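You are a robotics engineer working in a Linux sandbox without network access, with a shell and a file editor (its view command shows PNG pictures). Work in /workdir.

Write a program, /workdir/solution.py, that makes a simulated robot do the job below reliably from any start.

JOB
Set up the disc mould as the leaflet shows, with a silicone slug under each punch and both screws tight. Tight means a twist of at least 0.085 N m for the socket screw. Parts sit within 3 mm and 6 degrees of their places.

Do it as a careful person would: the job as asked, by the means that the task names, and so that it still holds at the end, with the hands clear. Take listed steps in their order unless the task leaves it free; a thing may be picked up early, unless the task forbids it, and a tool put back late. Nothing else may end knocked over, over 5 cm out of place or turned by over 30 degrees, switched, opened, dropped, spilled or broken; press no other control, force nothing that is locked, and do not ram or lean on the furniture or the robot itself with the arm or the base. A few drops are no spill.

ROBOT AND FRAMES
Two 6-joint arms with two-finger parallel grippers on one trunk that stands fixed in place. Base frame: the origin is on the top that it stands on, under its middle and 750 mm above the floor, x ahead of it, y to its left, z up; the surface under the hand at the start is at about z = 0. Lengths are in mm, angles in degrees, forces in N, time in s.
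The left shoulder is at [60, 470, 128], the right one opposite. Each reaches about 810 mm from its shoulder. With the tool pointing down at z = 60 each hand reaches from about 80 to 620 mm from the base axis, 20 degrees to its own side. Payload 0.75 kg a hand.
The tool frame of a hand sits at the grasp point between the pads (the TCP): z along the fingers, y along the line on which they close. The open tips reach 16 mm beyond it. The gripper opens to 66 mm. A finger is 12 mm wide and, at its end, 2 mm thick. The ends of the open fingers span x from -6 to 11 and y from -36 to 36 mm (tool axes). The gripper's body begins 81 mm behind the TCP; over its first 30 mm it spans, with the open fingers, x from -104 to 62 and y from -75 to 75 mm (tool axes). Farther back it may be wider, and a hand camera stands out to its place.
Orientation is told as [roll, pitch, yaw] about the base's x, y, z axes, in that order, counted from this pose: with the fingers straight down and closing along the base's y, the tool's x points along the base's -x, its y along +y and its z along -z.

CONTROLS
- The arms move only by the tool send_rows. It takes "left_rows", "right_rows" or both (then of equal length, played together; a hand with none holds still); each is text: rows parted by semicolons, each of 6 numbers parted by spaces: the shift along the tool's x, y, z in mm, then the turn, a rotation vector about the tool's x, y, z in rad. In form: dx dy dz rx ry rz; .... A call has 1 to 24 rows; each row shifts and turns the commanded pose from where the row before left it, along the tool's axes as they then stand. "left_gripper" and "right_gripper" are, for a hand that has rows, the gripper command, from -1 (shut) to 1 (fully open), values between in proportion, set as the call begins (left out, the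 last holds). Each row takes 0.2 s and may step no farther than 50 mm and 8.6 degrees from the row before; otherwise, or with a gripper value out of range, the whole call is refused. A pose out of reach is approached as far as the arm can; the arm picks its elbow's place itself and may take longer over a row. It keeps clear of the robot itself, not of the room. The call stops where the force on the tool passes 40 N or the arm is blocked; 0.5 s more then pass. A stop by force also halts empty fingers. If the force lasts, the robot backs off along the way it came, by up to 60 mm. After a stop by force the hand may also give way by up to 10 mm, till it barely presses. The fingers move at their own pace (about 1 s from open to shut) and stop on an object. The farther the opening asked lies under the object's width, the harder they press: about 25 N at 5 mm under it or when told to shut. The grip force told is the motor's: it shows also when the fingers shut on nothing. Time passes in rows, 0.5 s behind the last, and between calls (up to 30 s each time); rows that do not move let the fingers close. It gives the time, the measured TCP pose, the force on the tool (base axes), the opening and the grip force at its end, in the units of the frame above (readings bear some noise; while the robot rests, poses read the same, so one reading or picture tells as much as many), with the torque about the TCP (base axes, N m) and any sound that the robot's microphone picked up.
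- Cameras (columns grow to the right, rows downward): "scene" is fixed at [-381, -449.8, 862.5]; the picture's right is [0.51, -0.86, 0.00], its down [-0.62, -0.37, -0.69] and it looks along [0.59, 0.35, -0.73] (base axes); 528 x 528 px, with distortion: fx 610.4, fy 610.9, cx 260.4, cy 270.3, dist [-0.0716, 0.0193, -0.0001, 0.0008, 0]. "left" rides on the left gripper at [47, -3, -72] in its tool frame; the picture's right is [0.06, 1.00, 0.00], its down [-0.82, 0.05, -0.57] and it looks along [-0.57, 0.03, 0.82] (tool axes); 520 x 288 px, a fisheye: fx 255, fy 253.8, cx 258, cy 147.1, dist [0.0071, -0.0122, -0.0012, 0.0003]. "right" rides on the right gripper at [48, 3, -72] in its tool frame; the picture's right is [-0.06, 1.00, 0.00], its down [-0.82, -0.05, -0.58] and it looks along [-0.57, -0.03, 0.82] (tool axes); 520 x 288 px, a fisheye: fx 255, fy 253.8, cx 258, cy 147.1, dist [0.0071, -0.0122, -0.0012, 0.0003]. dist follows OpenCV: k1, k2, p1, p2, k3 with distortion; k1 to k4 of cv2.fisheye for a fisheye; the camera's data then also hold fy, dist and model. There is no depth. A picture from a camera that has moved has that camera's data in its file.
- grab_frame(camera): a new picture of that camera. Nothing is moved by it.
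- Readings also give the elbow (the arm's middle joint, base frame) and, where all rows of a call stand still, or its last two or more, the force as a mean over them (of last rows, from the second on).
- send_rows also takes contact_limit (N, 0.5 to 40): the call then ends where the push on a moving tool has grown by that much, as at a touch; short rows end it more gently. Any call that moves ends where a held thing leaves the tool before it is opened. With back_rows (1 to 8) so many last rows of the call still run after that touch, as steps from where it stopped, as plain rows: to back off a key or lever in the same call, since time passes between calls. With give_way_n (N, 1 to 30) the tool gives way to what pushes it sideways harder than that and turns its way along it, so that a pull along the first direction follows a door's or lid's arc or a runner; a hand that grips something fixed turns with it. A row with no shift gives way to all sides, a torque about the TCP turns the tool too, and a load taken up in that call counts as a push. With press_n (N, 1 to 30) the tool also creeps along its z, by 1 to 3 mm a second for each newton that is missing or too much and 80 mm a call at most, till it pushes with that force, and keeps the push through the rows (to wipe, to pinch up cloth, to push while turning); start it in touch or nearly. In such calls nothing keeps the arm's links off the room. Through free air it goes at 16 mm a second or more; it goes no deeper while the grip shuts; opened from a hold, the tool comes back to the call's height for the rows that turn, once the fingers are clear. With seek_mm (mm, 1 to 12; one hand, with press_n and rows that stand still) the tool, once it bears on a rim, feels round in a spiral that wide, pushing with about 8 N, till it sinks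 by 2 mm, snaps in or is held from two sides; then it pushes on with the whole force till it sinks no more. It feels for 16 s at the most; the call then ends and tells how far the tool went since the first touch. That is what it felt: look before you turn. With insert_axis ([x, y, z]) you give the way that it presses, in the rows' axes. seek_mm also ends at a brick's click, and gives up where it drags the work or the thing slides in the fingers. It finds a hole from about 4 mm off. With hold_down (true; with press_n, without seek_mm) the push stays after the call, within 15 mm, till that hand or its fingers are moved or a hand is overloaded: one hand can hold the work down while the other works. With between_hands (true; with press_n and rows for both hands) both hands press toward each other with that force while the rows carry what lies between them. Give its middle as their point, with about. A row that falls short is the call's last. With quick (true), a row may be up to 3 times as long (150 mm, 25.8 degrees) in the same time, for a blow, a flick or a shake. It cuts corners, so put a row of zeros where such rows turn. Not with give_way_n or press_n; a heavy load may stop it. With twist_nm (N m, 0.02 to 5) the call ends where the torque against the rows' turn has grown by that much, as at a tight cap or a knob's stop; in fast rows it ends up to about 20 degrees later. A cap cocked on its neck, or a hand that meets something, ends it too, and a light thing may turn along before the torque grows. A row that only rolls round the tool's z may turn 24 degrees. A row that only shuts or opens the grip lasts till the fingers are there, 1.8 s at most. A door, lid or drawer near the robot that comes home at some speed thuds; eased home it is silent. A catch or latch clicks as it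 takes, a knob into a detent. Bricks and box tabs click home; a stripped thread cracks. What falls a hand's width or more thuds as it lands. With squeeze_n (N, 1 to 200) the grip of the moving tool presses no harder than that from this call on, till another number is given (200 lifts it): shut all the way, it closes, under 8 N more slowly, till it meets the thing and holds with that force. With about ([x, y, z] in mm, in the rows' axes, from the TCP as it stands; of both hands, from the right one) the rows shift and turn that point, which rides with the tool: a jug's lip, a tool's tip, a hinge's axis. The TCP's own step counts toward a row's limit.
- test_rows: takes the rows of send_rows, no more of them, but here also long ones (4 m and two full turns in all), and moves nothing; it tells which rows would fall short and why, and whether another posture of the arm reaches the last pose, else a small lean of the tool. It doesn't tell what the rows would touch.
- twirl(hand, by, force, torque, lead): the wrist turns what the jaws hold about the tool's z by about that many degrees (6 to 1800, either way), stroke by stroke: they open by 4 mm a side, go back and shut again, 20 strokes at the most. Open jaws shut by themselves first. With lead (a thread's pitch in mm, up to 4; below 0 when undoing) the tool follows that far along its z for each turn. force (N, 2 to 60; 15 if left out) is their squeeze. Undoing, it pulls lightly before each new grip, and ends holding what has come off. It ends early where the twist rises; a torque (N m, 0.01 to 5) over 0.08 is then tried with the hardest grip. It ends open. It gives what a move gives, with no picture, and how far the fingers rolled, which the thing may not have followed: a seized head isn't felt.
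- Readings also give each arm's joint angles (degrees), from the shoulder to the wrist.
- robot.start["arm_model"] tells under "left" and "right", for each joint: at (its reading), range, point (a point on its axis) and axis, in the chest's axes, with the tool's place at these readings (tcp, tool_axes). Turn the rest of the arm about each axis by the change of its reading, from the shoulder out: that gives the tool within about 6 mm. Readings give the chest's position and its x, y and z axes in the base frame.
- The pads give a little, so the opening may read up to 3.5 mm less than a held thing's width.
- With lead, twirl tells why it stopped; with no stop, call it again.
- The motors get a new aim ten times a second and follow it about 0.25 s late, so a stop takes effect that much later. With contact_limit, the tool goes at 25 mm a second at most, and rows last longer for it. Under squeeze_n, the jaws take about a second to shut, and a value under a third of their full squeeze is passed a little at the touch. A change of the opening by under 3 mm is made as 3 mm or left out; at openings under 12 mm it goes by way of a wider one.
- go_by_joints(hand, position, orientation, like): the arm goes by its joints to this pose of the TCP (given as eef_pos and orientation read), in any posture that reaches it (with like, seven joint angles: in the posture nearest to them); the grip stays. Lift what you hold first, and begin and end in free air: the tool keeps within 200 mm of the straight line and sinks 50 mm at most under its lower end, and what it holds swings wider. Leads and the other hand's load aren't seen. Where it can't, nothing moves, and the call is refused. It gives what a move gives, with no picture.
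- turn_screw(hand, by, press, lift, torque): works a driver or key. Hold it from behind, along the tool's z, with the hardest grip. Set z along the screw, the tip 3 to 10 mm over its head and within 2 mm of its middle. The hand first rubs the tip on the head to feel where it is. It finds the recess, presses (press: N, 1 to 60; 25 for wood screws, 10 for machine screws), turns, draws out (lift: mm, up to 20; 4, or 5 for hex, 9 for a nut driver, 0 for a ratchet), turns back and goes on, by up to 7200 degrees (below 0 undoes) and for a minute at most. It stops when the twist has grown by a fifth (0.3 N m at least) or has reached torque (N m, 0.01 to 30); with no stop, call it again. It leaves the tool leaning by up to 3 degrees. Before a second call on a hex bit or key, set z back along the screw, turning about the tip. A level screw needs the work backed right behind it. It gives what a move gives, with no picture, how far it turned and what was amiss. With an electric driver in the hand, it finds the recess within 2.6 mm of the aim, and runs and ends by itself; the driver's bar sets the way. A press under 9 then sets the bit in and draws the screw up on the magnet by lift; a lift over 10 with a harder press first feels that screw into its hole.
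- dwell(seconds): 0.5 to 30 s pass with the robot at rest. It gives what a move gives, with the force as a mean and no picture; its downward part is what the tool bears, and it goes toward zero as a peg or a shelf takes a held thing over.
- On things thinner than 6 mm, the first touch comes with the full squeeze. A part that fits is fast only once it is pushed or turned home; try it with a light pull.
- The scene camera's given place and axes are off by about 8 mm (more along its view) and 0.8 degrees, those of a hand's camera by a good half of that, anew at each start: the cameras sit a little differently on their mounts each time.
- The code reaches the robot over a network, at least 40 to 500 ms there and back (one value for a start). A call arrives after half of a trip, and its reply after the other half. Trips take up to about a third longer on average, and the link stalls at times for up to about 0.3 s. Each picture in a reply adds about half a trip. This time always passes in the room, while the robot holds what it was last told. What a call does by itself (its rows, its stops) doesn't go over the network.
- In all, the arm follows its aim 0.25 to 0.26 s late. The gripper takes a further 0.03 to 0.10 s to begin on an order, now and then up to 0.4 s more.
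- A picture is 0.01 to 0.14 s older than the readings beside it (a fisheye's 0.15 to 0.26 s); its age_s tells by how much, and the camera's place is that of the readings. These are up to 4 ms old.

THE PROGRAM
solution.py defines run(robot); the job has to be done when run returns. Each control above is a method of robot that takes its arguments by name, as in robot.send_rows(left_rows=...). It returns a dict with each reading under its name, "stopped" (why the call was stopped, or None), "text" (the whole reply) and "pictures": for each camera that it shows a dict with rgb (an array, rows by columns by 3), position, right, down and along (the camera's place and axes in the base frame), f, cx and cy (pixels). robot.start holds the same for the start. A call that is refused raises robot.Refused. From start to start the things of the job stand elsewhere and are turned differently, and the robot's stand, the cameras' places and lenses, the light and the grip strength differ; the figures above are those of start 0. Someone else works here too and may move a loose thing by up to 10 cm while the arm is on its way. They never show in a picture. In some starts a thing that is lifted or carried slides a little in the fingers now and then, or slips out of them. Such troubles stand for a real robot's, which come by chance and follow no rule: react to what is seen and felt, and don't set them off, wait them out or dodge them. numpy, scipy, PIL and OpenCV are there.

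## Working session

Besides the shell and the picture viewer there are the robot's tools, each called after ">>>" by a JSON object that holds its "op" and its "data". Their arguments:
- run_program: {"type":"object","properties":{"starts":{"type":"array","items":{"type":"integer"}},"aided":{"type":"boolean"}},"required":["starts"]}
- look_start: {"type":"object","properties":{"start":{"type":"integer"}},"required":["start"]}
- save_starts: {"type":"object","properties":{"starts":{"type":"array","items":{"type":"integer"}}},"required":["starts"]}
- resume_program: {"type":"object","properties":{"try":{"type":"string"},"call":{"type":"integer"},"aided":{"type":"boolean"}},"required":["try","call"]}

Start 0 reads:
clock: 0.0
left_eef_pos: [395.5, 470.7, 203.8]
left_orientation: [-0.1, 0.6, 0.0]
left_ft_force: [-0.1, -0.5, -0.6]
left_moment: [0.01, 0.02, -0.01]
left_finger_gap: 66.0
left_gripper_force: 0.1
left_joint angles: [-0.2, -3.9, 0.0, 99.2, 0.1, 85.3, -0.2]
left_elbow: [99.2, 470.0, 431.1]
right_eef_pos: [283.4, -352.4, 303.7]
right_orientation: [-0.4, 0.6, 0.0]
right_ft_force: [-0.4, -0.3, -1.2]
right_moment: [0.01, 0.0, -0.03]
right_finger_gap: 66.0
right_gripper_force: 0.0
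right_joint angles: [27.8, -18.1, 0.0, 94.3, 0.0, 104.5, 27.7]
right_elbow: [28.1, -487.0, 432.0]
chest position: [0.0, -0.2, 127.8]
chest axes: [[1.0, 0.0004, 0.0], [-0.0004, 1.0, 0.0], [0.0, 0.0, 1.0]]
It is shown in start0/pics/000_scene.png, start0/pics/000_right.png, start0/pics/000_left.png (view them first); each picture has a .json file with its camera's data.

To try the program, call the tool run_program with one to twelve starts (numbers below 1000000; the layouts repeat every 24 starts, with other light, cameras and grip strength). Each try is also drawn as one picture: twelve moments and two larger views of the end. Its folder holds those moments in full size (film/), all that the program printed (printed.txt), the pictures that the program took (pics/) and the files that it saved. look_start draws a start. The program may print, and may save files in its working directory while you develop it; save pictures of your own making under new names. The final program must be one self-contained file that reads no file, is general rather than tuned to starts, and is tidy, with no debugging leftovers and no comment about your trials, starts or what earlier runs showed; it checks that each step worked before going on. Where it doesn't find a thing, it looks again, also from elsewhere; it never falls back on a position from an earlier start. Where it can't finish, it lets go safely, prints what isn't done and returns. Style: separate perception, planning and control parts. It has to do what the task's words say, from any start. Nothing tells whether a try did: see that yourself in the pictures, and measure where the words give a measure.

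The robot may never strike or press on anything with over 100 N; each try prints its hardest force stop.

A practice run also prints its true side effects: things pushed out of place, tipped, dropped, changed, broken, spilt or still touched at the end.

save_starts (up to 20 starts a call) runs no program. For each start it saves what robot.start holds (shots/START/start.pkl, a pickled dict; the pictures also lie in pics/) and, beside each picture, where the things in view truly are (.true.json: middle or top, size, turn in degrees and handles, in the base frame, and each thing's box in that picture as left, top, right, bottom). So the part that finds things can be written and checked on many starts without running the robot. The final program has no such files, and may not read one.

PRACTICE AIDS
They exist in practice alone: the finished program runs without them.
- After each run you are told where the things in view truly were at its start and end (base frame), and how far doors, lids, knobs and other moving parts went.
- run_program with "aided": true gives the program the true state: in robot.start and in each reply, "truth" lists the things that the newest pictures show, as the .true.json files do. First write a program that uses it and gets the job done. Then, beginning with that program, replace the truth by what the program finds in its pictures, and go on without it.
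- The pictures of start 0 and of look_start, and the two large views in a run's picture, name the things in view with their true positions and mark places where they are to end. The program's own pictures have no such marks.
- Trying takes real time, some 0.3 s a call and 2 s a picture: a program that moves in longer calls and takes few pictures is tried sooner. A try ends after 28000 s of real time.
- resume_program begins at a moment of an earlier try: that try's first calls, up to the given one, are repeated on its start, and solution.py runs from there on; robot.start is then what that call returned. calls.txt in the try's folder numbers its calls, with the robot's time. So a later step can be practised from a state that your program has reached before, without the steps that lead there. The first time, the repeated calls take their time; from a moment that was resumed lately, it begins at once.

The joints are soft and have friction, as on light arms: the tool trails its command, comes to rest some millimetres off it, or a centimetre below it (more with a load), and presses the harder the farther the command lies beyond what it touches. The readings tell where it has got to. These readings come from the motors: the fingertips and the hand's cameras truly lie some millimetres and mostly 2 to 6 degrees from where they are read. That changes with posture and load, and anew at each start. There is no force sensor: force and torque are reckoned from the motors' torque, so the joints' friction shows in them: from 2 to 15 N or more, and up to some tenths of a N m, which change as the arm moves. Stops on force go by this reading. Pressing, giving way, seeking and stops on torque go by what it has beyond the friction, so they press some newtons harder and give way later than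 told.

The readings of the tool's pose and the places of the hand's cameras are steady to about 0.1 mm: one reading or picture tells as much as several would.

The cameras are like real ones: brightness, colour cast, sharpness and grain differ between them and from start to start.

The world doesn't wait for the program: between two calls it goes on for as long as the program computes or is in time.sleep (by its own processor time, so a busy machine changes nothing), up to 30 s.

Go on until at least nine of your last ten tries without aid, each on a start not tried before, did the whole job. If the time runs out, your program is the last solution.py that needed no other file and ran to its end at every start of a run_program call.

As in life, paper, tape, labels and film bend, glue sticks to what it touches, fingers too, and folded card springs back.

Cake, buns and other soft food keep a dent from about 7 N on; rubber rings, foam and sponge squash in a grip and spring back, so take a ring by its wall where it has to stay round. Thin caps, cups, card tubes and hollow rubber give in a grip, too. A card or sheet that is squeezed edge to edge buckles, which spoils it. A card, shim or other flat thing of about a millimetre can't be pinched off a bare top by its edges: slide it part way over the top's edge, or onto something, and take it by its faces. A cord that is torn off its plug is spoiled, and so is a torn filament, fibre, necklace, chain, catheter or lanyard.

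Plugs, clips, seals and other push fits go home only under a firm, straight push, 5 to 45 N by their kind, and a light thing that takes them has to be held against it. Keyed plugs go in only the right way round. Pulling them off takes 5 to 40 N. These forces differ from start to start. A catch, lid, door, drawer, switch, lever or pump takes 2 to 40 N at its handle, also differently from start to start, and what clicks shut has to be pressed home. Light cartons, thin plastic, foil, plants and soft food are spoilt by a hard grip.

```bash
cd /workdir; ls -laR . | head -50; for f in start0/pics/*.json; do echo $f; cat $f; echo; done; nproc; free -g; python3 -V; pip list 2>/dev/null
```

```text
.:
total 16
drwxr-xr-x  4 agent agent 4096 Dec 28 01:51 .
drwxr-xr-x 22 root  root  4096 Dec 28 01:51 ..
drwxr-xr-x  2 agent agent 4096 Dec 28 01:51 pics
drwxr-xr-x  3 agent agent 4096 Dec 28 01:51 start0

./pics:
total 8
drwxr-xr-x 2 agent agent 4096 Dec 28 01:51 .
drwxr-xr-x 4 agent agent 4096 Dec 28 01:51 ..

./start0:
total 12
drwxr-xr-x 3 agent agent 4096 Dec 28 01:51 .
drwxr-xr-x 4 agent agent 4096 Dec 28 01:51 ..
drwxr-xr-x 2 agent agent 4096 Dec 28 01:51 pics

./start0/pics:
total 788
drwxr-xr-x 2 agent agent   4096 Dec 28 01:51 .
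drwxr-xr-x 3 agent agent   4096 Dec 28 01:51 ..
-rw-r--r-- 1 agent agent    270 Jan  1  1970 000_left.json
-rw-r--r-- 1 agent agent 188323 Jan  1  1970 000_left.png
-rw-r--r-- 1 agent agent    274 Jan  1  1970 000_right.json
-rw-r--r-- 1 agent agent 195471 Jan  1  1970 000_right.png
-rw-r--r-- 1 agent agent    274 Jan  1  1970 000_scene.json
-rw-r--r-- 1 agent agent 400383 Jan  1  1970 000_scene.png
start0/pics/000_left.json
{"position": [348.4, 467.5, 276.9], "right": [-0.0597, 0.9982, -0.001], "down": [0.8222, 0.0498, 0.5669], "along": [0.566, 0.033, -0.8238], "f": 255.0, "cx": 258.0, "cy": 147.1, "fy": 253.8, "dist": [0.0071, -0.0122, -0.0012, 0.0003], "model": "fisheye", "age_s": 0.225}
start0/pics/000_right.json
{"position": [235.6, -348.3, 376.0], "right": [0.0595, 0.9982, -0.0064], "down": [0.8214, -0.0454, 0.5685], "along": [0.5672, -0.039, -0.8227], "f": 255.0, "cx": 258.0, "cy": 147.1, "fy": 253.8, "dist": [0.0071, -0.0122, -0.0012, 0.0003], "model": "fisheye", "age_s": 0.242}
start0/pics/000_scene.json
{"position": [-381.0, -449.8, 862.5], "right": [0.5104, -0.8599, 0.0], "down": [-0.625, -0.371, -0.6869], "along": [0.5907, 0.3506, -0.7268], "f": 610.4, "cx": 260.4, "cy": 270.3, "fy": 610.9, "dist": [-0.0716, 0.0193, -0.0001, 0.0008, 0], "model": "radial", "age_s": 0.093}
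2
               total        used        free      shared  buff/cache   available
Mem:               3           0           3           0           0           3
Swap:              0           0           0
Python 3.13.15
```

View /workdir/start0/pics/000_scene.png

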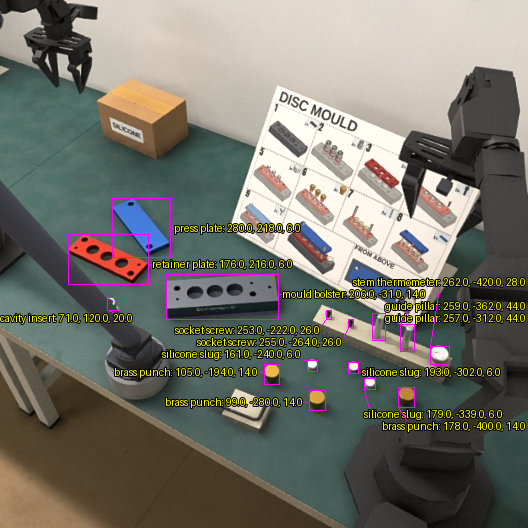

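View /workdir/start0/pics/000_right.png

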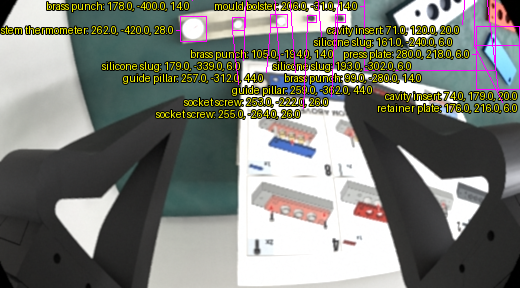

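View /workdir/start0/pics/000_left.png

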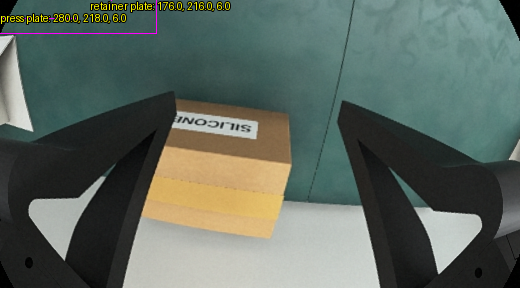

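>>> {"op": "save_starts", "data": {"starts": [0,1,2,3,4,5,6,7,8,9,10,11,12,13,14,15,16,17,18,19]}}

```text
shots/0: start.pkl, pics/000_scene.true.json, pics/000_right.true.json, pics/000_left.true.json
shots/1: start.pkl, pics/000_scene.true.json, pics/000_right.true.json, pics/000_left.true.json
shots/2: start.pkl, pics/000_scene.true.json, pics/000_right.true.json, pics/000_left.true.json
shots/3: start.pkl, pics/000_scene.true.json, pics/000_right.true.json, pics/000_left.true.json
shots/4: start.pkl, pics/000_scene.true.json, pics/000_right.true.json, pics/000_left.true.json
shots/5: start.pkl, pics/000_scene.true.json, pics/000_right.true.json, pics/000_left.true.json
shots/6: start.pkl, pics/000_scene.true.json, pics/000_right.true.json, pics/000_left.true.json
shots/7: start.pkl, pics/000_scene.true.json, pics/000_right.true.json, pics/000_left.true.json
shots/8: start.pkl, pics/000_scene.true.json, pics/000_right.true.json, pics/000_left.true.json
shots/9: start.pkl, pics/000_scene.true.json, pics/000_right.true.json, pics/000_left.true.json
shots/10: start.pkl, pics/000_scene.true.json, pics/000_right.true.json, pics/000_left.true.json
shots/11: start.pkl, pics/000_scene.true.json, pics/000_right.true.json, pics/000_left.true.json
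shots/12: start.pkl, pics/000_scene.true.json, pics/000_right.true.json, pics/000_left.true.json
shots/13: start.pkl, pics/000_scene.true.json, pics/000_right.true.json, pics/000_left.true.json
shots/14: start.pkl, pics/000_scene.true.json, pics/000_right.true.json, pics/000_left.true.json
shots/15: start.pkl, pics/000_scene.true.json, pics/000_right.true.json, pics/000_left.true.json
shots/16: start.pkl, pics/000_scene.true.json, pics/000_right.true.json, pics/000_left.true.json
shots/17: start.pkl, pics/000_scene.true.json, pics/000_right.true.json, pics/000_left.true.json
shots/18: start.pkl, pics/000_scene.true.json, pics/000_right.true.json, pics/000_left.true.json
shots/19: start.pkl, pics/000_scene.true.json, pics/000_right.true.json, pics/000_left.true.json
```

>>> {"op": "save_starts", "data": {"starts": [20,21,22,23]}}

```text
shots/20: start.pkl, pics/000_scene.true.json, pics/000_right.true.json, pics/000_left.true.json
shots/21: start.pkl, pics/000_scene.true.json, pics/000_right.true.json, pics/000_left.true.json
shots/22: start.pkl, pics/000_scene.true.json, pics/000_right.true.json, pics/000_left.true.json
shots/23: start.pkl, pics/000_scene.true.json, pics/000_right.true.json, pics/000_left.true.json
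```

```bash
cd /workdir; ls shots/0 shots/0/pics; cat shots/0/pics/000_scene.true.json; echo; python3 -c "
import pickle,pprint
d=pickle.load(open('shots/0/start.pkl','rb'))
for k,v in d.items():
    if k=='pictures':
        for c,p in v.items(): print(c,{a:(b if a!='rgb' else b.shape) for a,b in p.items()})
    else: print(k, repr(v))
"; python3 -c "
import numpy,scipy,cv2,PIL
print(numpy.__version__,scipy.__version__,cv2.__version__,PIL.__version__)"; python3 -c "import matplotlib" ; python3 -c "import torch"; python3 -c "import sklearn"; which gcc g++ cc
```

```text
shots/0:
pics
start.pkl

shots/0/pics:
000_left.json
000_left.png
000_left.true.json
000_right.json
000_right.png
000_right.true.json
000_scene.json
000_scene.png
000_scene.true.json
{"time_s": 0.0, "things": [{"name": "mould bolster", "centre": [206.0, -31.0, 14.0], "size": [200.0, 66.0, 28.0], "yaw": -53.0, "tilt": 0, "foot_top_z": [0.0, 28.0], "box": [166, 274, 278, 319]}, {"name": "cavity insert", "centre": [71.0, 120.0, 20.0], "size": [30.0, 30.0, 40.0], "yaw": -108.0, "tilt": 0, "foot_top_z": [0.0, 40.0], "box": [107, 297, 119, 310]}, {"name": "silicone slug", "centre": [161.0, -240.0, 6.0], "size": [17.0, 17.0, 11.0], "yaw": -119.0, "tilt": 0, "foot_top_z": [0.0, 11.0], "box": [307, 360, 317, 371]}, {"name": "brass punch", "centre": [105.0, -194.0, 14.0], "size": [25.0, 25.0, 27.0], "yaw": -66.0, "tilt": 0, "foot_top_z": [0.0, 27.0], "box": [264, 364, 279, 384]}, {"name": "cavity insert", "centre": [74.0, 179.0, 20.0], "size": [30.0, 30.0, 40.0], "yaw": -60.0, "tilt": 0, "foot_top_z": [0.0, 40.0]}, {"name": "silicone slug", "centre": [193.0, -302.0, 6.0], "size": [17.0, 17.0, 11.0], "yaw": -57.0, "tilt": 0, "foot_top_z": [0.0, 11.0], "box": [348, 362, 358, 373]}, {"name": "brass punch", "centre":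 [99.0, -280.0, 14.0], "size": [25.0, 25.0, 27.0], "yaw": -79.0, "tilt": 0, "foot_top_z": [0.0, 27.0], "box": [309, 390, 325, 410]}, {"name": "silicone slug", "centre": [179.0, -339.0, 6.0], "size": [17.0, 17.0, 11.0], "yaw": -87.0, "tilt": 0, "foot_top_z": [0.0, 11.0], "box": [364, 378, 375, 389]}, {"name": "brass punch", "centre": [178.0, -400.0, 14.0], "size": [25.0, 25.0, 27.0], "yaw": -81.0, "tilt": 0, "foot_top_z": [0.0, 27.0], "box": [398, 387, 414, 407]}, {"name": "retainer plate", "centre": [176.0, 216.0, 6.0], "size": [160.0, 50.0, 12.0], "yaw": -89.0, "tilt": 0, "foot_top_z": [0.0, 12.0], "box": [68, 234, 148, 284]}, {"name": "press plate", "centre": [280.0, 218.0, 6.0], "size": [160.0, 50.0, 12.0], "yaw": -115.0, "tilt": 0, "foot_top_z": [0.0, 12.0], "box": [112, 198, 170, 257]}, {"name": "guide pillar", "centre": [257.0, -312.0, 44.0], "size": [12.0, 12.0, 80.0], "yaw": -88.0, "tilt": 0, "foot_top_z": [4.0, 84.0], "box": [372, 313, 385, 340]}, {"name": "guide pillar", "centre": [259.0, -362.0, 44.0], "size": [12.0, 12.0, 80.0], "yaw": -88.0, "tilt": 0, "foot_top_z": [4.0, 84.0], "box": [400, 324, 414, 351]}, {"name": "stem thermometer", "centre": [262.0, -420.0, 28.0], "size": [30.0, 30.0, 47.0], "yaw": -88.0, "tilt": 0, "foot_top_z": [4.0, 51.0], "box": [430, 346, 449, 364]}, {"name": "socket screw", "centre": [253.0, -222.0, 26.0], "size": [10.0, 10.0, 26.0], "yaw": -88.0, "tilt": 0, "foot_top_z": [13.0, 39.0], "box": [326, 310, 331, 319]}, {"name": "socket screw", "centre": [255.0, -264.0, 26.0], "size": [10.0, 10.0, 26.0], "yaw": -88.0, "tilt": 0, "foot_top_z": [13.0, 39.0], "box": [348, 319, 353, 327]}]}
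stopped None
text 'clock: 0.0\nleft_eef_pos: [395.5, 470.7, 203.8]\nleft_orientation: [-0.1, 0.6, 0.0]\nleft_ft_force: [-0.1, -0.5, -0.6]\nleft_moment: [0.01, 0.02, -0.01]\nleft_finger_gap: 66.0\nleft_gripper_force: 0.1\nleft_joint angles: [-0.2, -3.9, 0.0, 99.2, 0.1, 85.3, -0.2]\nleft_elbow: [99.2, 470.0, 431.1]\nright_eef_pos: [283.4, -352.4, 303.7]\nright_orientation: [-0.4, 0.6, 0.0]\nright_ft_force: [-0.4, -0.3, -1.2]\nright_moment: [0.01, 0.0, -0.03]\nright_finger_gap: 66.0\nright_gripper_force: 0.0\nright_joint angles: [27.8, -18.1, 0.0, 94.3, 0.0, 104.5, 27.7]\nright_elbow: [28.1, -487.0, 432.0]\nchest position: [0.0, -0.2, 127.8]\nchest axes: [[1.0, 0.0004, 0.0], [-0.0004, 1.0, 0.0], [0.0, 0.0, 1.0]]'
clock 0.0
left_eef_pos [395.5, 470.7, 203.8]
left_orientation [-0.1, 0.6, 0.0]
left_ft_force [-0.1, -0.5, -0.6]
left_moment [0.01, 0.02, -0.01]
left_finger_gap 66.0
left_gripper_force 0.1
left_joint angles [-0.2, -3.9, 0.0, 99.2, 0.1, 85.3, -0.2]
left_elbow [99.2, 470.0, 431.1]
right_eef_pos [283.4, -352.4, 303.7]
right_orientation [-0.4, 0.6, 0.0]
right_ft_force [-0.4, -0.3, -1.2]
right_moment [0.01, 0.0, -0.03]
right_finger_gap 66.0
right_gripper_force 0.0
right_joint angles [27.8, -18.1, 0.0, 94.3, 0.0, 104.5, 27.7]
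right_elbow [28.1, -487.0, 432.0]
chest position [0.0, -0.2, 127.8]
chest axes [[1.0, 0.0004, 0.0], [-0.0004, 1.0, 0.0], [0.0, 0.0, 1.0]]
scene {'position': array([-381. , -449.8,  862.5]), 'right': array([ 0.5104, -0.8599,  0.    ]), 'down': array([-0.625 , -0.371 , -0.6869]), 'along': array([ 0.5907,  0.3506, -0.7268]), 'f': 610.4, 'cx': 260.4, 'cy': 270.3, 'fy': 610.9, 'dist': array([-0.0716,  0.0193, -0.0001,  0.0008,  0.    ]), 'model': 'radial', 'age_s': 0.093, 'rgb': (528, 528, 3)}
right {'position': array([ 235.6, -348.3,  376. ]), 'right': array([ 0.0595,  0.9982, -0.0064]), 'down': array([ 0.8214, -0.0454,  0.5685]), 'along': array([ 0.5672, -0.039 , -0.8227]), 'f': 255.0, 'cx': 258.0, 'cy': 147.1, 'fy': 253.8, 'dist': array([ 0.0071, -0.0122, -0.0012,  0.0003]), 'model': 'fisheye', 'age_s': 0.242, 'rgb': (288, 520, 3)}
left {'position': array([348.4, 467.5, 276.9]), 'right': array([-0.0597,  0.9982, -0.001 ]), 'down': array([0.8222, 0.0498, 0.5669]), 'along': array([ 0.566 ,  0.033 , -0.8238]), 'f': 255.0, 'cx': 258.0, 'cy': 147.1, 'fy': 253.8, 'dist': array([ 0.0071, -0.0122, -0.0012,  0.0003]), 'model': 'fisheye', 'age_s': 0.225, 'rgb': (288, 520, 3)}
arm_model {'left': {'at': [-0.17, -3.87, 0.0, 99.23, 0.11, 85.32, -0.22], 'range': [[-175.0, 175.0], [-104.0, 70.0], [0.0, 0.0], [2.0, 178.0], [-175.0, 175.0], [-105.0, 126.0], [-175.0, 175.0]], 'point': [[60.0, 470.0, -48.0], [60.0, 470.0, 0.0], [60.0, 470.0, 0.0], [99.2, 470.1, 303.4], [298.3, 470.7, 284.7], [397.9, 471.0, 275.3], [396.6, 470.8, 170.6]], 'axis': [[0.0, 0.0, -1.0], [-0.003, 1.0, 0.0], [0.0, 0.0, 0.0], [-0.003, 1.0, 0.0], [-0.9956, -0.003, 0.0935], [-0.0032, 1.0, -0.0019], [0.012, 0.002, 0.9999]], 'slides': [False, False, False, False, False, False, False], 'tcp': [395.6, 470.6, 75.6], 'tool_axes':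 [[-0.9999, -0.0001, 0.0112], [-0.0001, 1.0, -0.002], [-0.0112, -0.002, -0.9999]]}, 'right': {'at': [27.8, -18.11, 0.0, 94.29, -0.05, 104.51, 27.74], 'range': [[-175.0, 175.0], [-104.0, 70.0], [0.0, 0.0], [2.0, 178.0], [-175.0, 175.0], [-105.0, 126.0], [-175.0, 175.0]], 'point': [[60.0, -470.0, -48.0], [60.0, -470.0, 0.0], [60.0, -470.0, 0.0], [27.6, -487.1, 303.7], [199.4, -396.5, 351.4], [285.3, -351.2, 375.3], [284.2, -351.9, 270.6]], 'axis': [[0.0, 0.0, 1.0], [-0.4665, 0.8845, 0.0], [0.0, 0.0, 0.0], [-0.4665, 0.8845, 0.0], [0.859, 0.453, 0.2388], [-0.4663, 0.8846, -0.0008], [-0.0104, -0.0064, -0.9999]], 'slides': [False, False, False, False, False, False, False], 'tcp': [283.3, -352.5, 175.6], 'tool_axes': [[-1.0, -0.0001, 0.0096], [-0.0002, 1.0, -0.0064], [-0.0096, -0.0064, -0.9999]]}}
2.3.5 1.16.1 4.12.0 12.3.0Traceback (most recent call last):
  File "<string>", line 1, in <module>
    import matplotlib
ModuleNotFoundError: No module named 'matplotlib'
Traceback (most recent call last):
  File "<string>", line 1, in <module>
    import torch
ModuleNotFoundError: No module named 'torch'
Traceback (most recent call last):
  File "<string>", line 1, in <module>
    import sklearn
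ModuleNotFoundError: No module named 'sklearn'
which: no gcc in (/usr/local/sbin:/usr/local/bin:/usr/sbin:/usr/bin:/sbin:/bin)
which: no g++ in (/usr/local/sbin:/usr/local/bin:/usr/sbin:/usr/bin:/sbin:/bin)
which: no cc in (/usr/local/sbin:/usr/local/bin:/usr/sbin:/usr/bin:/sbin:/bin)
```

```bash
cd /workdir; mkdir -p tmp; cat > tmp/mont.py <<'E'
import sys,cv2,numpy as np
def mont(files,cols,out,scale=1,crop=None):
    ims=[]
    for f in files:
        im=cv2.imread(f) if isinstance(f,str) else f
        if crop: im=im[crop[1]:crop[3],crop[0]:crop[2]]
        if scale!=1: im=cv2.resize(im,None,fx=scale,fy=scale,interpolation=cv2.INTER_CUBIC if scale>1 else cv2.INTER_AREA)
        ims.append(im)
    h=max(i.shape[0] for i in ims);w=max(i.shape[1] for i in ims)
    rows=(len(ims)+cols-1)//cols
    M=np.zeros((rows*h,cols*w,3),np.uint8)
    for k,i in enumerate(ims):
        M[k//cols*h:k//cols*h+i.shape[0],k%cols*w:k%cols*w+i.shape[1]]=i
    cv2.imwrite(out,M)
if __name__=='__main__':
    mont(sys.argv[4:],int(sys.argv[2]),sys.argv[1],float(sys.argv[3]))
E
python3 tmp/mont.py tmp/a.png 3 1 shots/{0,1,2,3,4,5}/pics/000_scene.png
python3 -c "
import sys;sys.path.insert(0,'tmp')
from mont import *
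mont(['shots/0/pics/000_scene.png'],1,'tmp/b.png',5,(225,75,495,330))"
```

```text
(no output)
```

View /workdir/tmp/a.png

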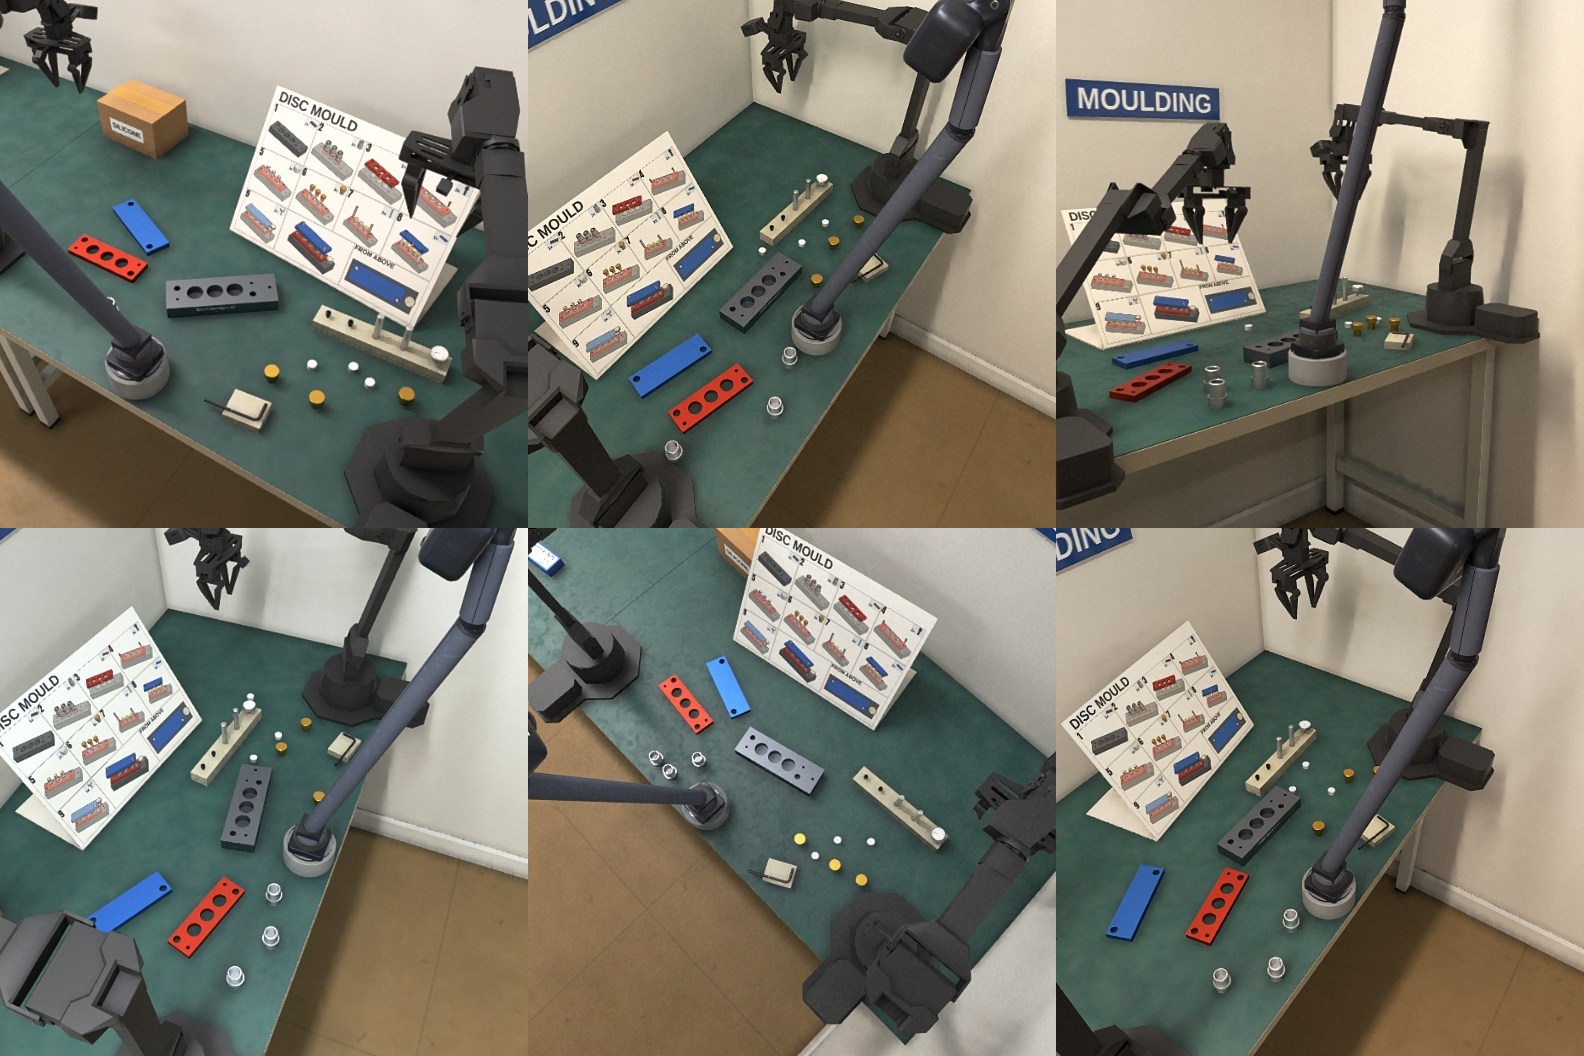

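View /workdir/tmp/b.png

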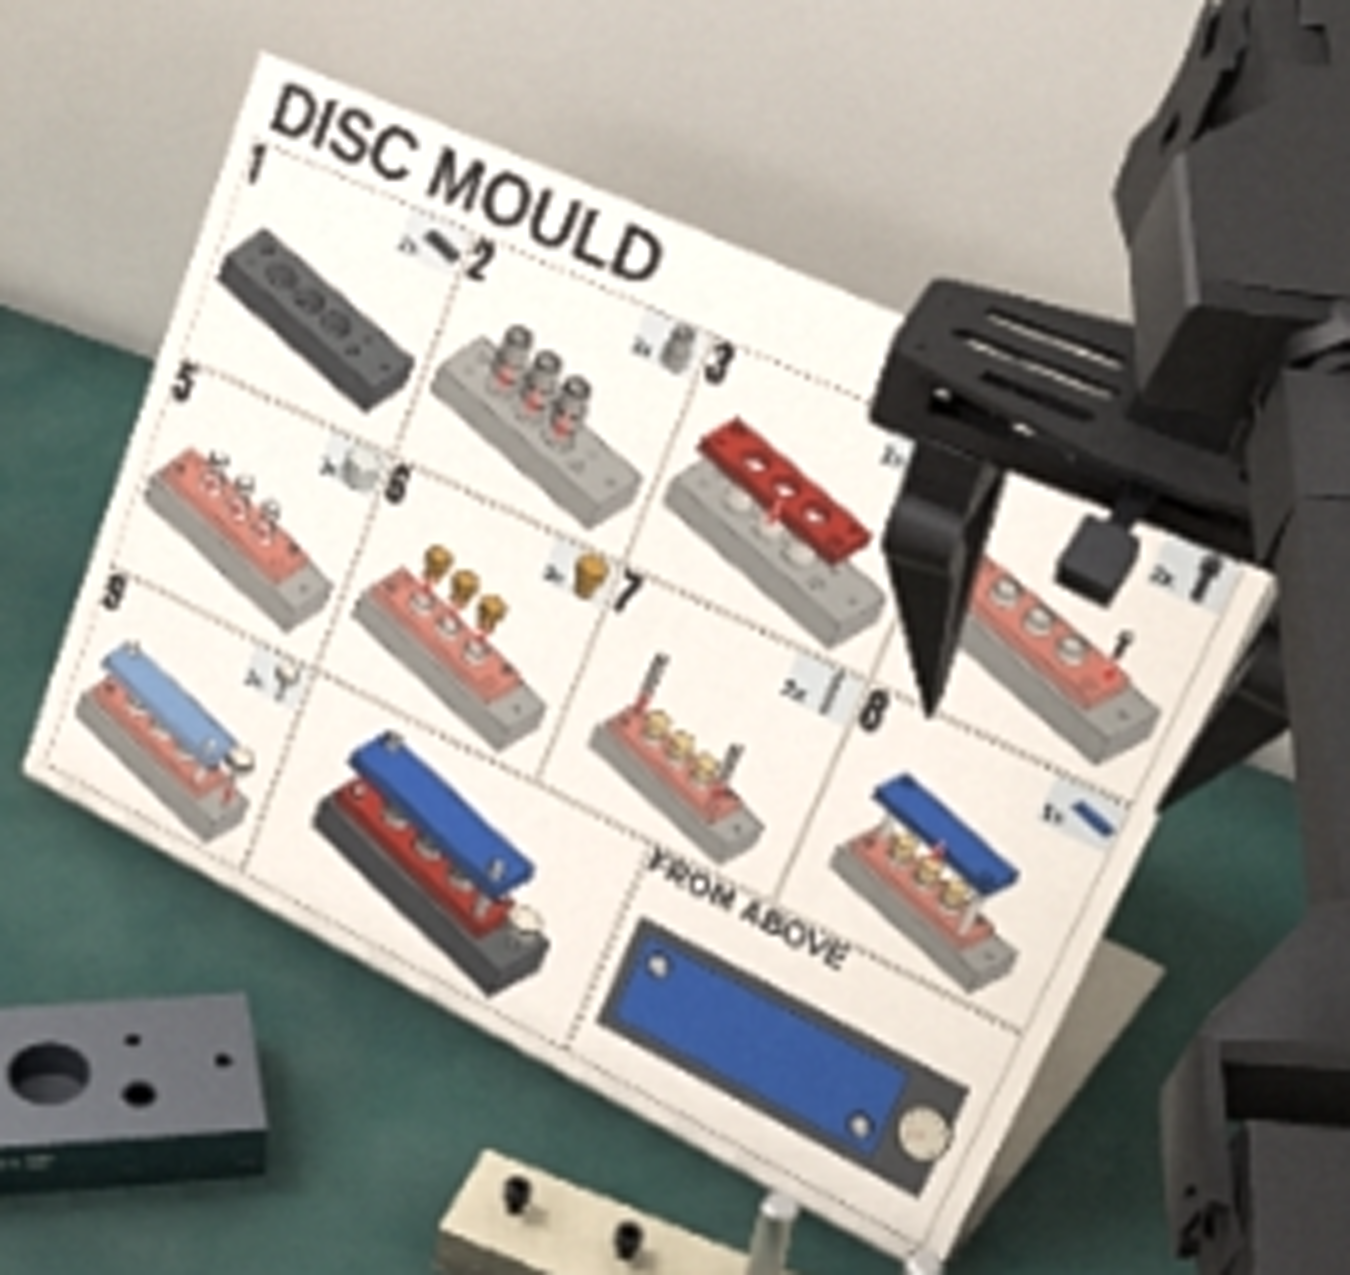

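```bash
cd /workdir; python3 tmp/mont.py tmp/a.png 3 1 shots/{6,7,8,9,10,11,12,13,14}/pics/000_scene.png;python3 tmp/mont.py tmp/b.png 3 1 shots/{15,16,17,18,19,20,21,22,23}/pics/000_scene.png
python3 - <<'E'
import json,pickle,collections,numpy as np
for s in range(24):
    th={}
    for c in ['scene','left','right']:
        for t in json.load(open(f'shots/{s}/pics/000_{c}.true.json'))['things']:
            th[(t['name'],tuple(t['centre']))]=t
    by=collections.defaultdict(list)
    for t in th.values(): by[t['name']].append(t)
    d=pickle.load(open(f'shots/{s}/start.pkl','rb'))
    print(s,'L',d['left_eef_pos'],'R',d['right_eef_pos'],'cam',d['pictures']['scene']['position'],d['chest position'], d['arm_model']['left']['point'][0])
    print('   ','; '.join(n.split()[-1][:4]+(n[0] if 'plate' in n else '')+' '+' '.join('(%d,%d%s)'%(t['centre'][0],t['centre'][1],',%d°'%t['yaw'] if ('plate' in n or 'bol' in n or 'key' in n or 'therm' in n) else '') for t in v) for n,v in sorted(by.items())))
E
```

```text
0 L [395.5, 470.7, 203.8] R [283.4, -352.4, 303.7] cam [-381.  -449.8  862.5] [0.0, -0.2, 127.8] [60.0, 470.0, -48.0]
    punc (105,-194) (99,-280) (178,-400); inse (71,120) (74,179); pill (257,-312) (259,-362); bols (206,-31,-53°); platp (280,218,-115°); platr (176,216,-89°); slug (161,-240) (193,-302) (179,-339); scre (253,-222) (255,-264); ther (262,-420,-88°)
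1 L [395.4, 471.0, 203.2] R [395.5, -470.7, 203.7] cam [-277.1  523.7  934.7] [0.0, -0.1, 127.9] [60.0, 470.0, -48.0]
    punc (65,-106) (92,-222) (78,-315); inse (8,84) (-27,186) (72,352); pill (221,-258) (217,-308); bols (148,-19,-93°); platp (195,223,-107°); platr (86,232,-106°); slug (157,-190) (218,-118) (146,-276); scre (224,-210); ther (213,-366,-94°)
2 L [288.3, -5.8, 215.5] R [359.3, -425.5, 276.3] cam [-808.4  725.7  384.5] [-0.0, -0.0, 128.1] [60.0, 470.0, -48.0]
    punc (132,-233) (151,-295) (104,-317); inse (29,103) (60,173) (3,203); pill (296,-321) (308,-370); bols (136,-58,-81°); platp (285,152,-86°); platr (156,231,-65°); slug (322,-91) (193,-267) (178,-344); scre (275,-234); ther (321,-426,-77°)
3 L [396.1, 470.8, 274.6] R [333.1, -372.8, 279.0] cam [-148.1  582.5  957.2] [0.0, -0.1, 127.9] [60.0, 470.0, -48.0]
    punc (22,-127) (142,-230) (116,-322); inse (29,114) (4,195) (34,284); pill (263,-197) (257,-247); bols (152,-58,-79°); platp (272,227,-119°); platr (128,193,-105°); slug (193,-191) (167,-276) (276,-374); scre (275,-108); ther (249,-305,-98°)
4 L [395.9, 470.9, 238.6] R [325.9, -455.0, 244.4] cam [ -46.3 -327.5 1092. ] [0.2, -0.0, 128.0] [60.0, 470.0, -48.0]
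    punc (95,-199) (108,-292) (125,-354); inse (-5,119) (61,94) (-5,166); pill (301,-296) (304,-345); bols (190,-39,-77°); platp (238,187,-110°); platr (136,227,-96°); slug (154,-258) (94,-247) (204,-313); scre (296,-206); ther (307,-403,-87°)
5 L [395.1, 469.9, 203.7] R [335.7, -410.9, 324.1] cam [-312.2  511.1  879.7] [0.0, 0.1, 128.2] [60.0, 470.0, -48.0]
    punc (103,-121) (134,-293) (82,-339); inse (22,91) (-11,182) (52,248); pill (295,-250) (297,-300); bols (213,-67,-90°); platp (295,213,-67°); platr (160,132,-77°); slug (145,-238) (221,-193) (243,-278); scre (292,-160); ther (299,-358,-88°)
6 L [396.8, 470.8, 279.9] R [326.4, -437.8, 286.4] cam [-87.6 546.8 987.1] [0.1, 0.1, 128.1] [60.0, 470.0, -48.0]
    punc (59,-122) (35,-184) (249,-287); inse (30,108) (6,183) (51,257); pill (330,-286) (329,-336); bols (151,-43,-76°); platp (287,124,-100°); platr (158,181,-71°); slug (338,-136) (144,-320) (98,-313); scre (332,-196); ther (327,-394,-91°)
7 L [395.6, 469.5, 203.4] R [330.3, -389.0, 326.9] cam [-313.7  588.   820.7] [-0.1, 0.0, 128.2] [60.0, 470.0, -48.0]
    punc (248,-231) (109,-250) (113,-343); inse (14,95) (46,185) (38,246); pill (312,-306) (314,-356); bols (140,-82,-120°); platp (233,231,-99°); platr (130,151,-104°); slug (254,-186) (152,-228) (150,-273); scre (308,-216); ther (316,-414,-88°)
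8 L [396.5, 470.6, 292.8] R [285.0, -350.0, 298.9] cam [-342.4  599.5  805.9] [-0.1, 0.0, 128.0] [60.0, 470.0, -48.0]
    punc (117,-122) (196,-113) (99,-269); inse (72,83) (67,200) (59,322); pill (297,-271) (296,-321); bols (166,29,-88°); platp (252,267,-92°); platr (135,280,-94°); slug (159,-158) (141,-219) (95,-170); scre (298,-181); ther (295,-379,-91°)
9 L [395.6, 470.9, 249.2] R [296.7, -336.2, 255.7] cam [-226.1  445.7  977. ] [-0.1, 0.0, 128.0] [60.0, 470.0, -48.0]
    punc (151,-212) (43,-307) (122,-262); inse (67,128) (-4,205) (49,290); pill (279,-335) (282,-385); bols (165,-73,-124°); platp (259,199,-102°); platr (151,209,-107°); slug (301,-155) (134,-317) (200,-240); scre (274,-245); ther (285,-443,-87°)
10 L [396.4, 469.7, 272.3] R [337.0, -402.8, 276.5] cam [-440.9 -504.5  877.6] [0.1, -0.1, 128.1] [60.0, 470.0, -48.0]
    punc (77,-150) (162,-187) (1,-274); inse (83,37) (78,195) (20,269); pill (282,-322) (284,-372); bols (165,-27,-94°); platp (271,194,-88°); platr (151,174,-85°); slug (108,-243) (214,-180) (195,-268); scre (279,-232); ther (286,-430,-88°)
11 L [287.8, -8.1, 215.6] R [275.2, -315.8, 345.3] cam [-244.1  640.8  366.1] [-0.1, -0.0, 128.0] [60.0, 470.0, -48.0]
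    punc (105,-148) (-1,-187) (241,-280); inse (47,83) (86,200) (33,212); pill (310,-247) (318,-297); bols (202,-65,-92°); platp (277,133,-116°); platr (149,133,-94°); slug (120,-201) (197,-199) (158,-374); scre (295,-159); ther (328,-354,-80°)
12 L [396.1, 469.5, 252.7] R [327.8, -465.7, 258.7] cam [-381.2 -376.2  981.4] [0.0, -0.2, 128.0] [60.0, 470.0, -48.0]
    punc (39,-102) (216,-216) (43,-218); inse (-60,71) (2,92) (-61,254); pill (275,-145) (271,-195); bols (138,-34,-104°); platp (185,195,-73°); platr (75,256,-89°); slug (120,-169) (65,-262) (230,-306); scre (283,-55); ther (266,-253,-95°)
13 L [395.8, 471.1, 203.4] R [308.5, -455.9, 310.1] cam [-478.9  626.8  703.3] [0.2, 0.2, 128.1] [60.0, 470.0, -48.0]
    punc (44,-88) (77,-255) (115,-302); inse (29,109) (-12,171) (115,337); pill (290,-267) (286,-316); bols (150,-20,-114°); platp (224,226,-85°); platr (127,214,-101°); slug (293,-98) (234,-234) (147,-164); scre (296,-177); ther (281,-374,-94°)
14 L [395.9, 469.9, 247.3] R [357.3, -427.8, 253.2] cam [-656.4  895.   890.4] [0.1, 0.1, 128.0] [60.0, 470.0, -48.0]
    punc (8,-124) (185,-171) (142,-233); inse (106,121) (84,184) (6,279); pill (277,-214) (272,-264); bols (178,-20,-81°); platp (313,82,-57°); platr (187,195,-82°); slug (203,-228) (120,-321); scre (286,-125) (282,-166); ther (266,-322,-96°)
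15 L [396.3, 471.2, 263.3] R [312.1, -342.0, 269.3] cam [-266.9   39.3 1460.2] [0.1, 0.1, 128.0] [60.0, 470.0, -48.0]
    punc (-3,-159) (74,-215) (109,-340); inse (4,131) (31,220) (-56,181); pill (227,-220) (233,-269); bols (111,-19,-92°); platp (250,226,-91°); platr (152,207,-101°); slug (162,-186) (122,-243) (64,-294); scre (218,-130); ther (239,-327,-84°)
16 L [288.3, -0.7, 215.5] R [285.6, -401.7, 301.0] cam [-153.8  -53.  1017.9] [0.1, -0.0, 128.0] [60.0, 470.0, -48.0]
    punc (29,-103) (127,-169) (137,-336); inse (39,185) (141,330); pill (298,-167) (298,-217); bols (209,2,-79°); platp (283,241,-121°); platr (116,159,-89°); slug (197,-195) (189,-234) (240,-178); scre (298,-77) (298,-119); ther (298,-275,-90°)
17 L [288.5, -7.4, 212.6] R [271.9, -384.0, 321.4] cam [-178.1 -492.8  857.9] [-0.2, -0.1, 127.9] [60.0, 470.0, -48.0]
    punc (72,-250) (138,-182) (155,-287); inse (77,105) (18,143) (12,262); pill (285,-285) (280,-334); bols (179,-46,-68°); platp (276,190,-92°); platr (168,206,-109°); slug (180,-187) (115,-242) (109,-301); scre (294,-195); ther (273,-392,-96°)
18 L [396.6, 469.5, 282.3] R [317.6, -381.3, 289.4] cam [-257.1 -430.6  934.9] [0.1, -0.1, 127.8] [60.0, 470.0, -48.0]
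    punc (78,-52) (43,-216) (79,-314); inse (53,135) (0,231) (-57,239); pill (243,-263) (241,-313); bols (164,2,-77°); platp (211,266,-106°); platr (80,268,-95°); slug (137,-148) (137,-195) (180,-324); scre (246,-173); ther (240,-371,-92°)
19 L [395.9, 469.3, 245.4] R [312.3, -426.5, 250.5] cam [ -76.   323.4 1094.7] [0.2, -0.1, 128.0] [60.0, 470.0, -48.0]
    punc (136,-179) (74,-285) (77,-342); inse (-3,111) (64,136) (71,256); pill (285,-323) (295,-372); bols (161,-43,-74°); platp (349,59,-90°); platr (160,186,-72°); slug (271,-154) (186,-173) (152,-359); scre (267,-235); ther (307,-429,-78°)
20 L [396.0, 469.7, 245.2] R [350.6, -385.5, 251.1] cam [-465.2 1001.6  852. ] [0.0, 0.0, 128.0] [60.0, 470.0, -48.0]
    punc (119,-217) (45,-286); inse (27,81) (-2,184) (-21,240); pill (281,-308) (271,-356); bols (191,-20,-66°); platp (280,207,-80°); platr (131,230,-86°); slug (149,-156) (169,-264) (173,-360); scre (300,-220) (292,-261); ther (259,-413,-102°)
21 L [395.3, 469.2, 203.1] R [288.4, -303.4, 345.1] cam [-130.9 -225.8 1083.2] [0.2, -0.1, 128.0] [60.0, 470.0, -48.0]
    punc (29,-80) (35,-182) (94,-175); inse (53,69) (40,211) (-7,318); pill (295,-255) (282,-304); bols (165,15,-63°); platp (256,264,-80°); platr (152,227,-85°); slug (330,-107) (161,-269) (183,-158); scre (317,-168); ther (268,-360,-104°)
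22 L [287.9, -0.3, 215.6] R [293.4, -368.0, 257.1] cam [-100.7   -7.4  632.4] [-0.0, -0.0, 128.0] [60.0, 470.0, -48.0]
    punc (47,-137) (146,-249) (146,-347); inse (80,103) (9,187) (14,277); pill (320,-290) (325,-340); bols (155,-55,-115°); platp (315,110,-81°); platr (150,147,-93°); slug (247,-195) (251,-295) (195,-382); scre (312,-201); ther (331,-398,-85°)
23 L [396.7, 469.6, 277.1] R [357.0, -414.9, 282.6] cam [-216.2 -404.6  961.8] [-0.0, -0.0, 128.0] [60.0, 470.0, -48.0]
    punc (118,-168) (2,-283) (141,-322); inse (18,98) (115,62) (68,301); pill (272,-294) (278,-344); bols (208,-33,-88°); platp (303,137,-90°); platr (162,195,-85°); slug (159,-245) (204,-210) (164,-367); scre (262,-205); ther (285,-401,-83°)
```

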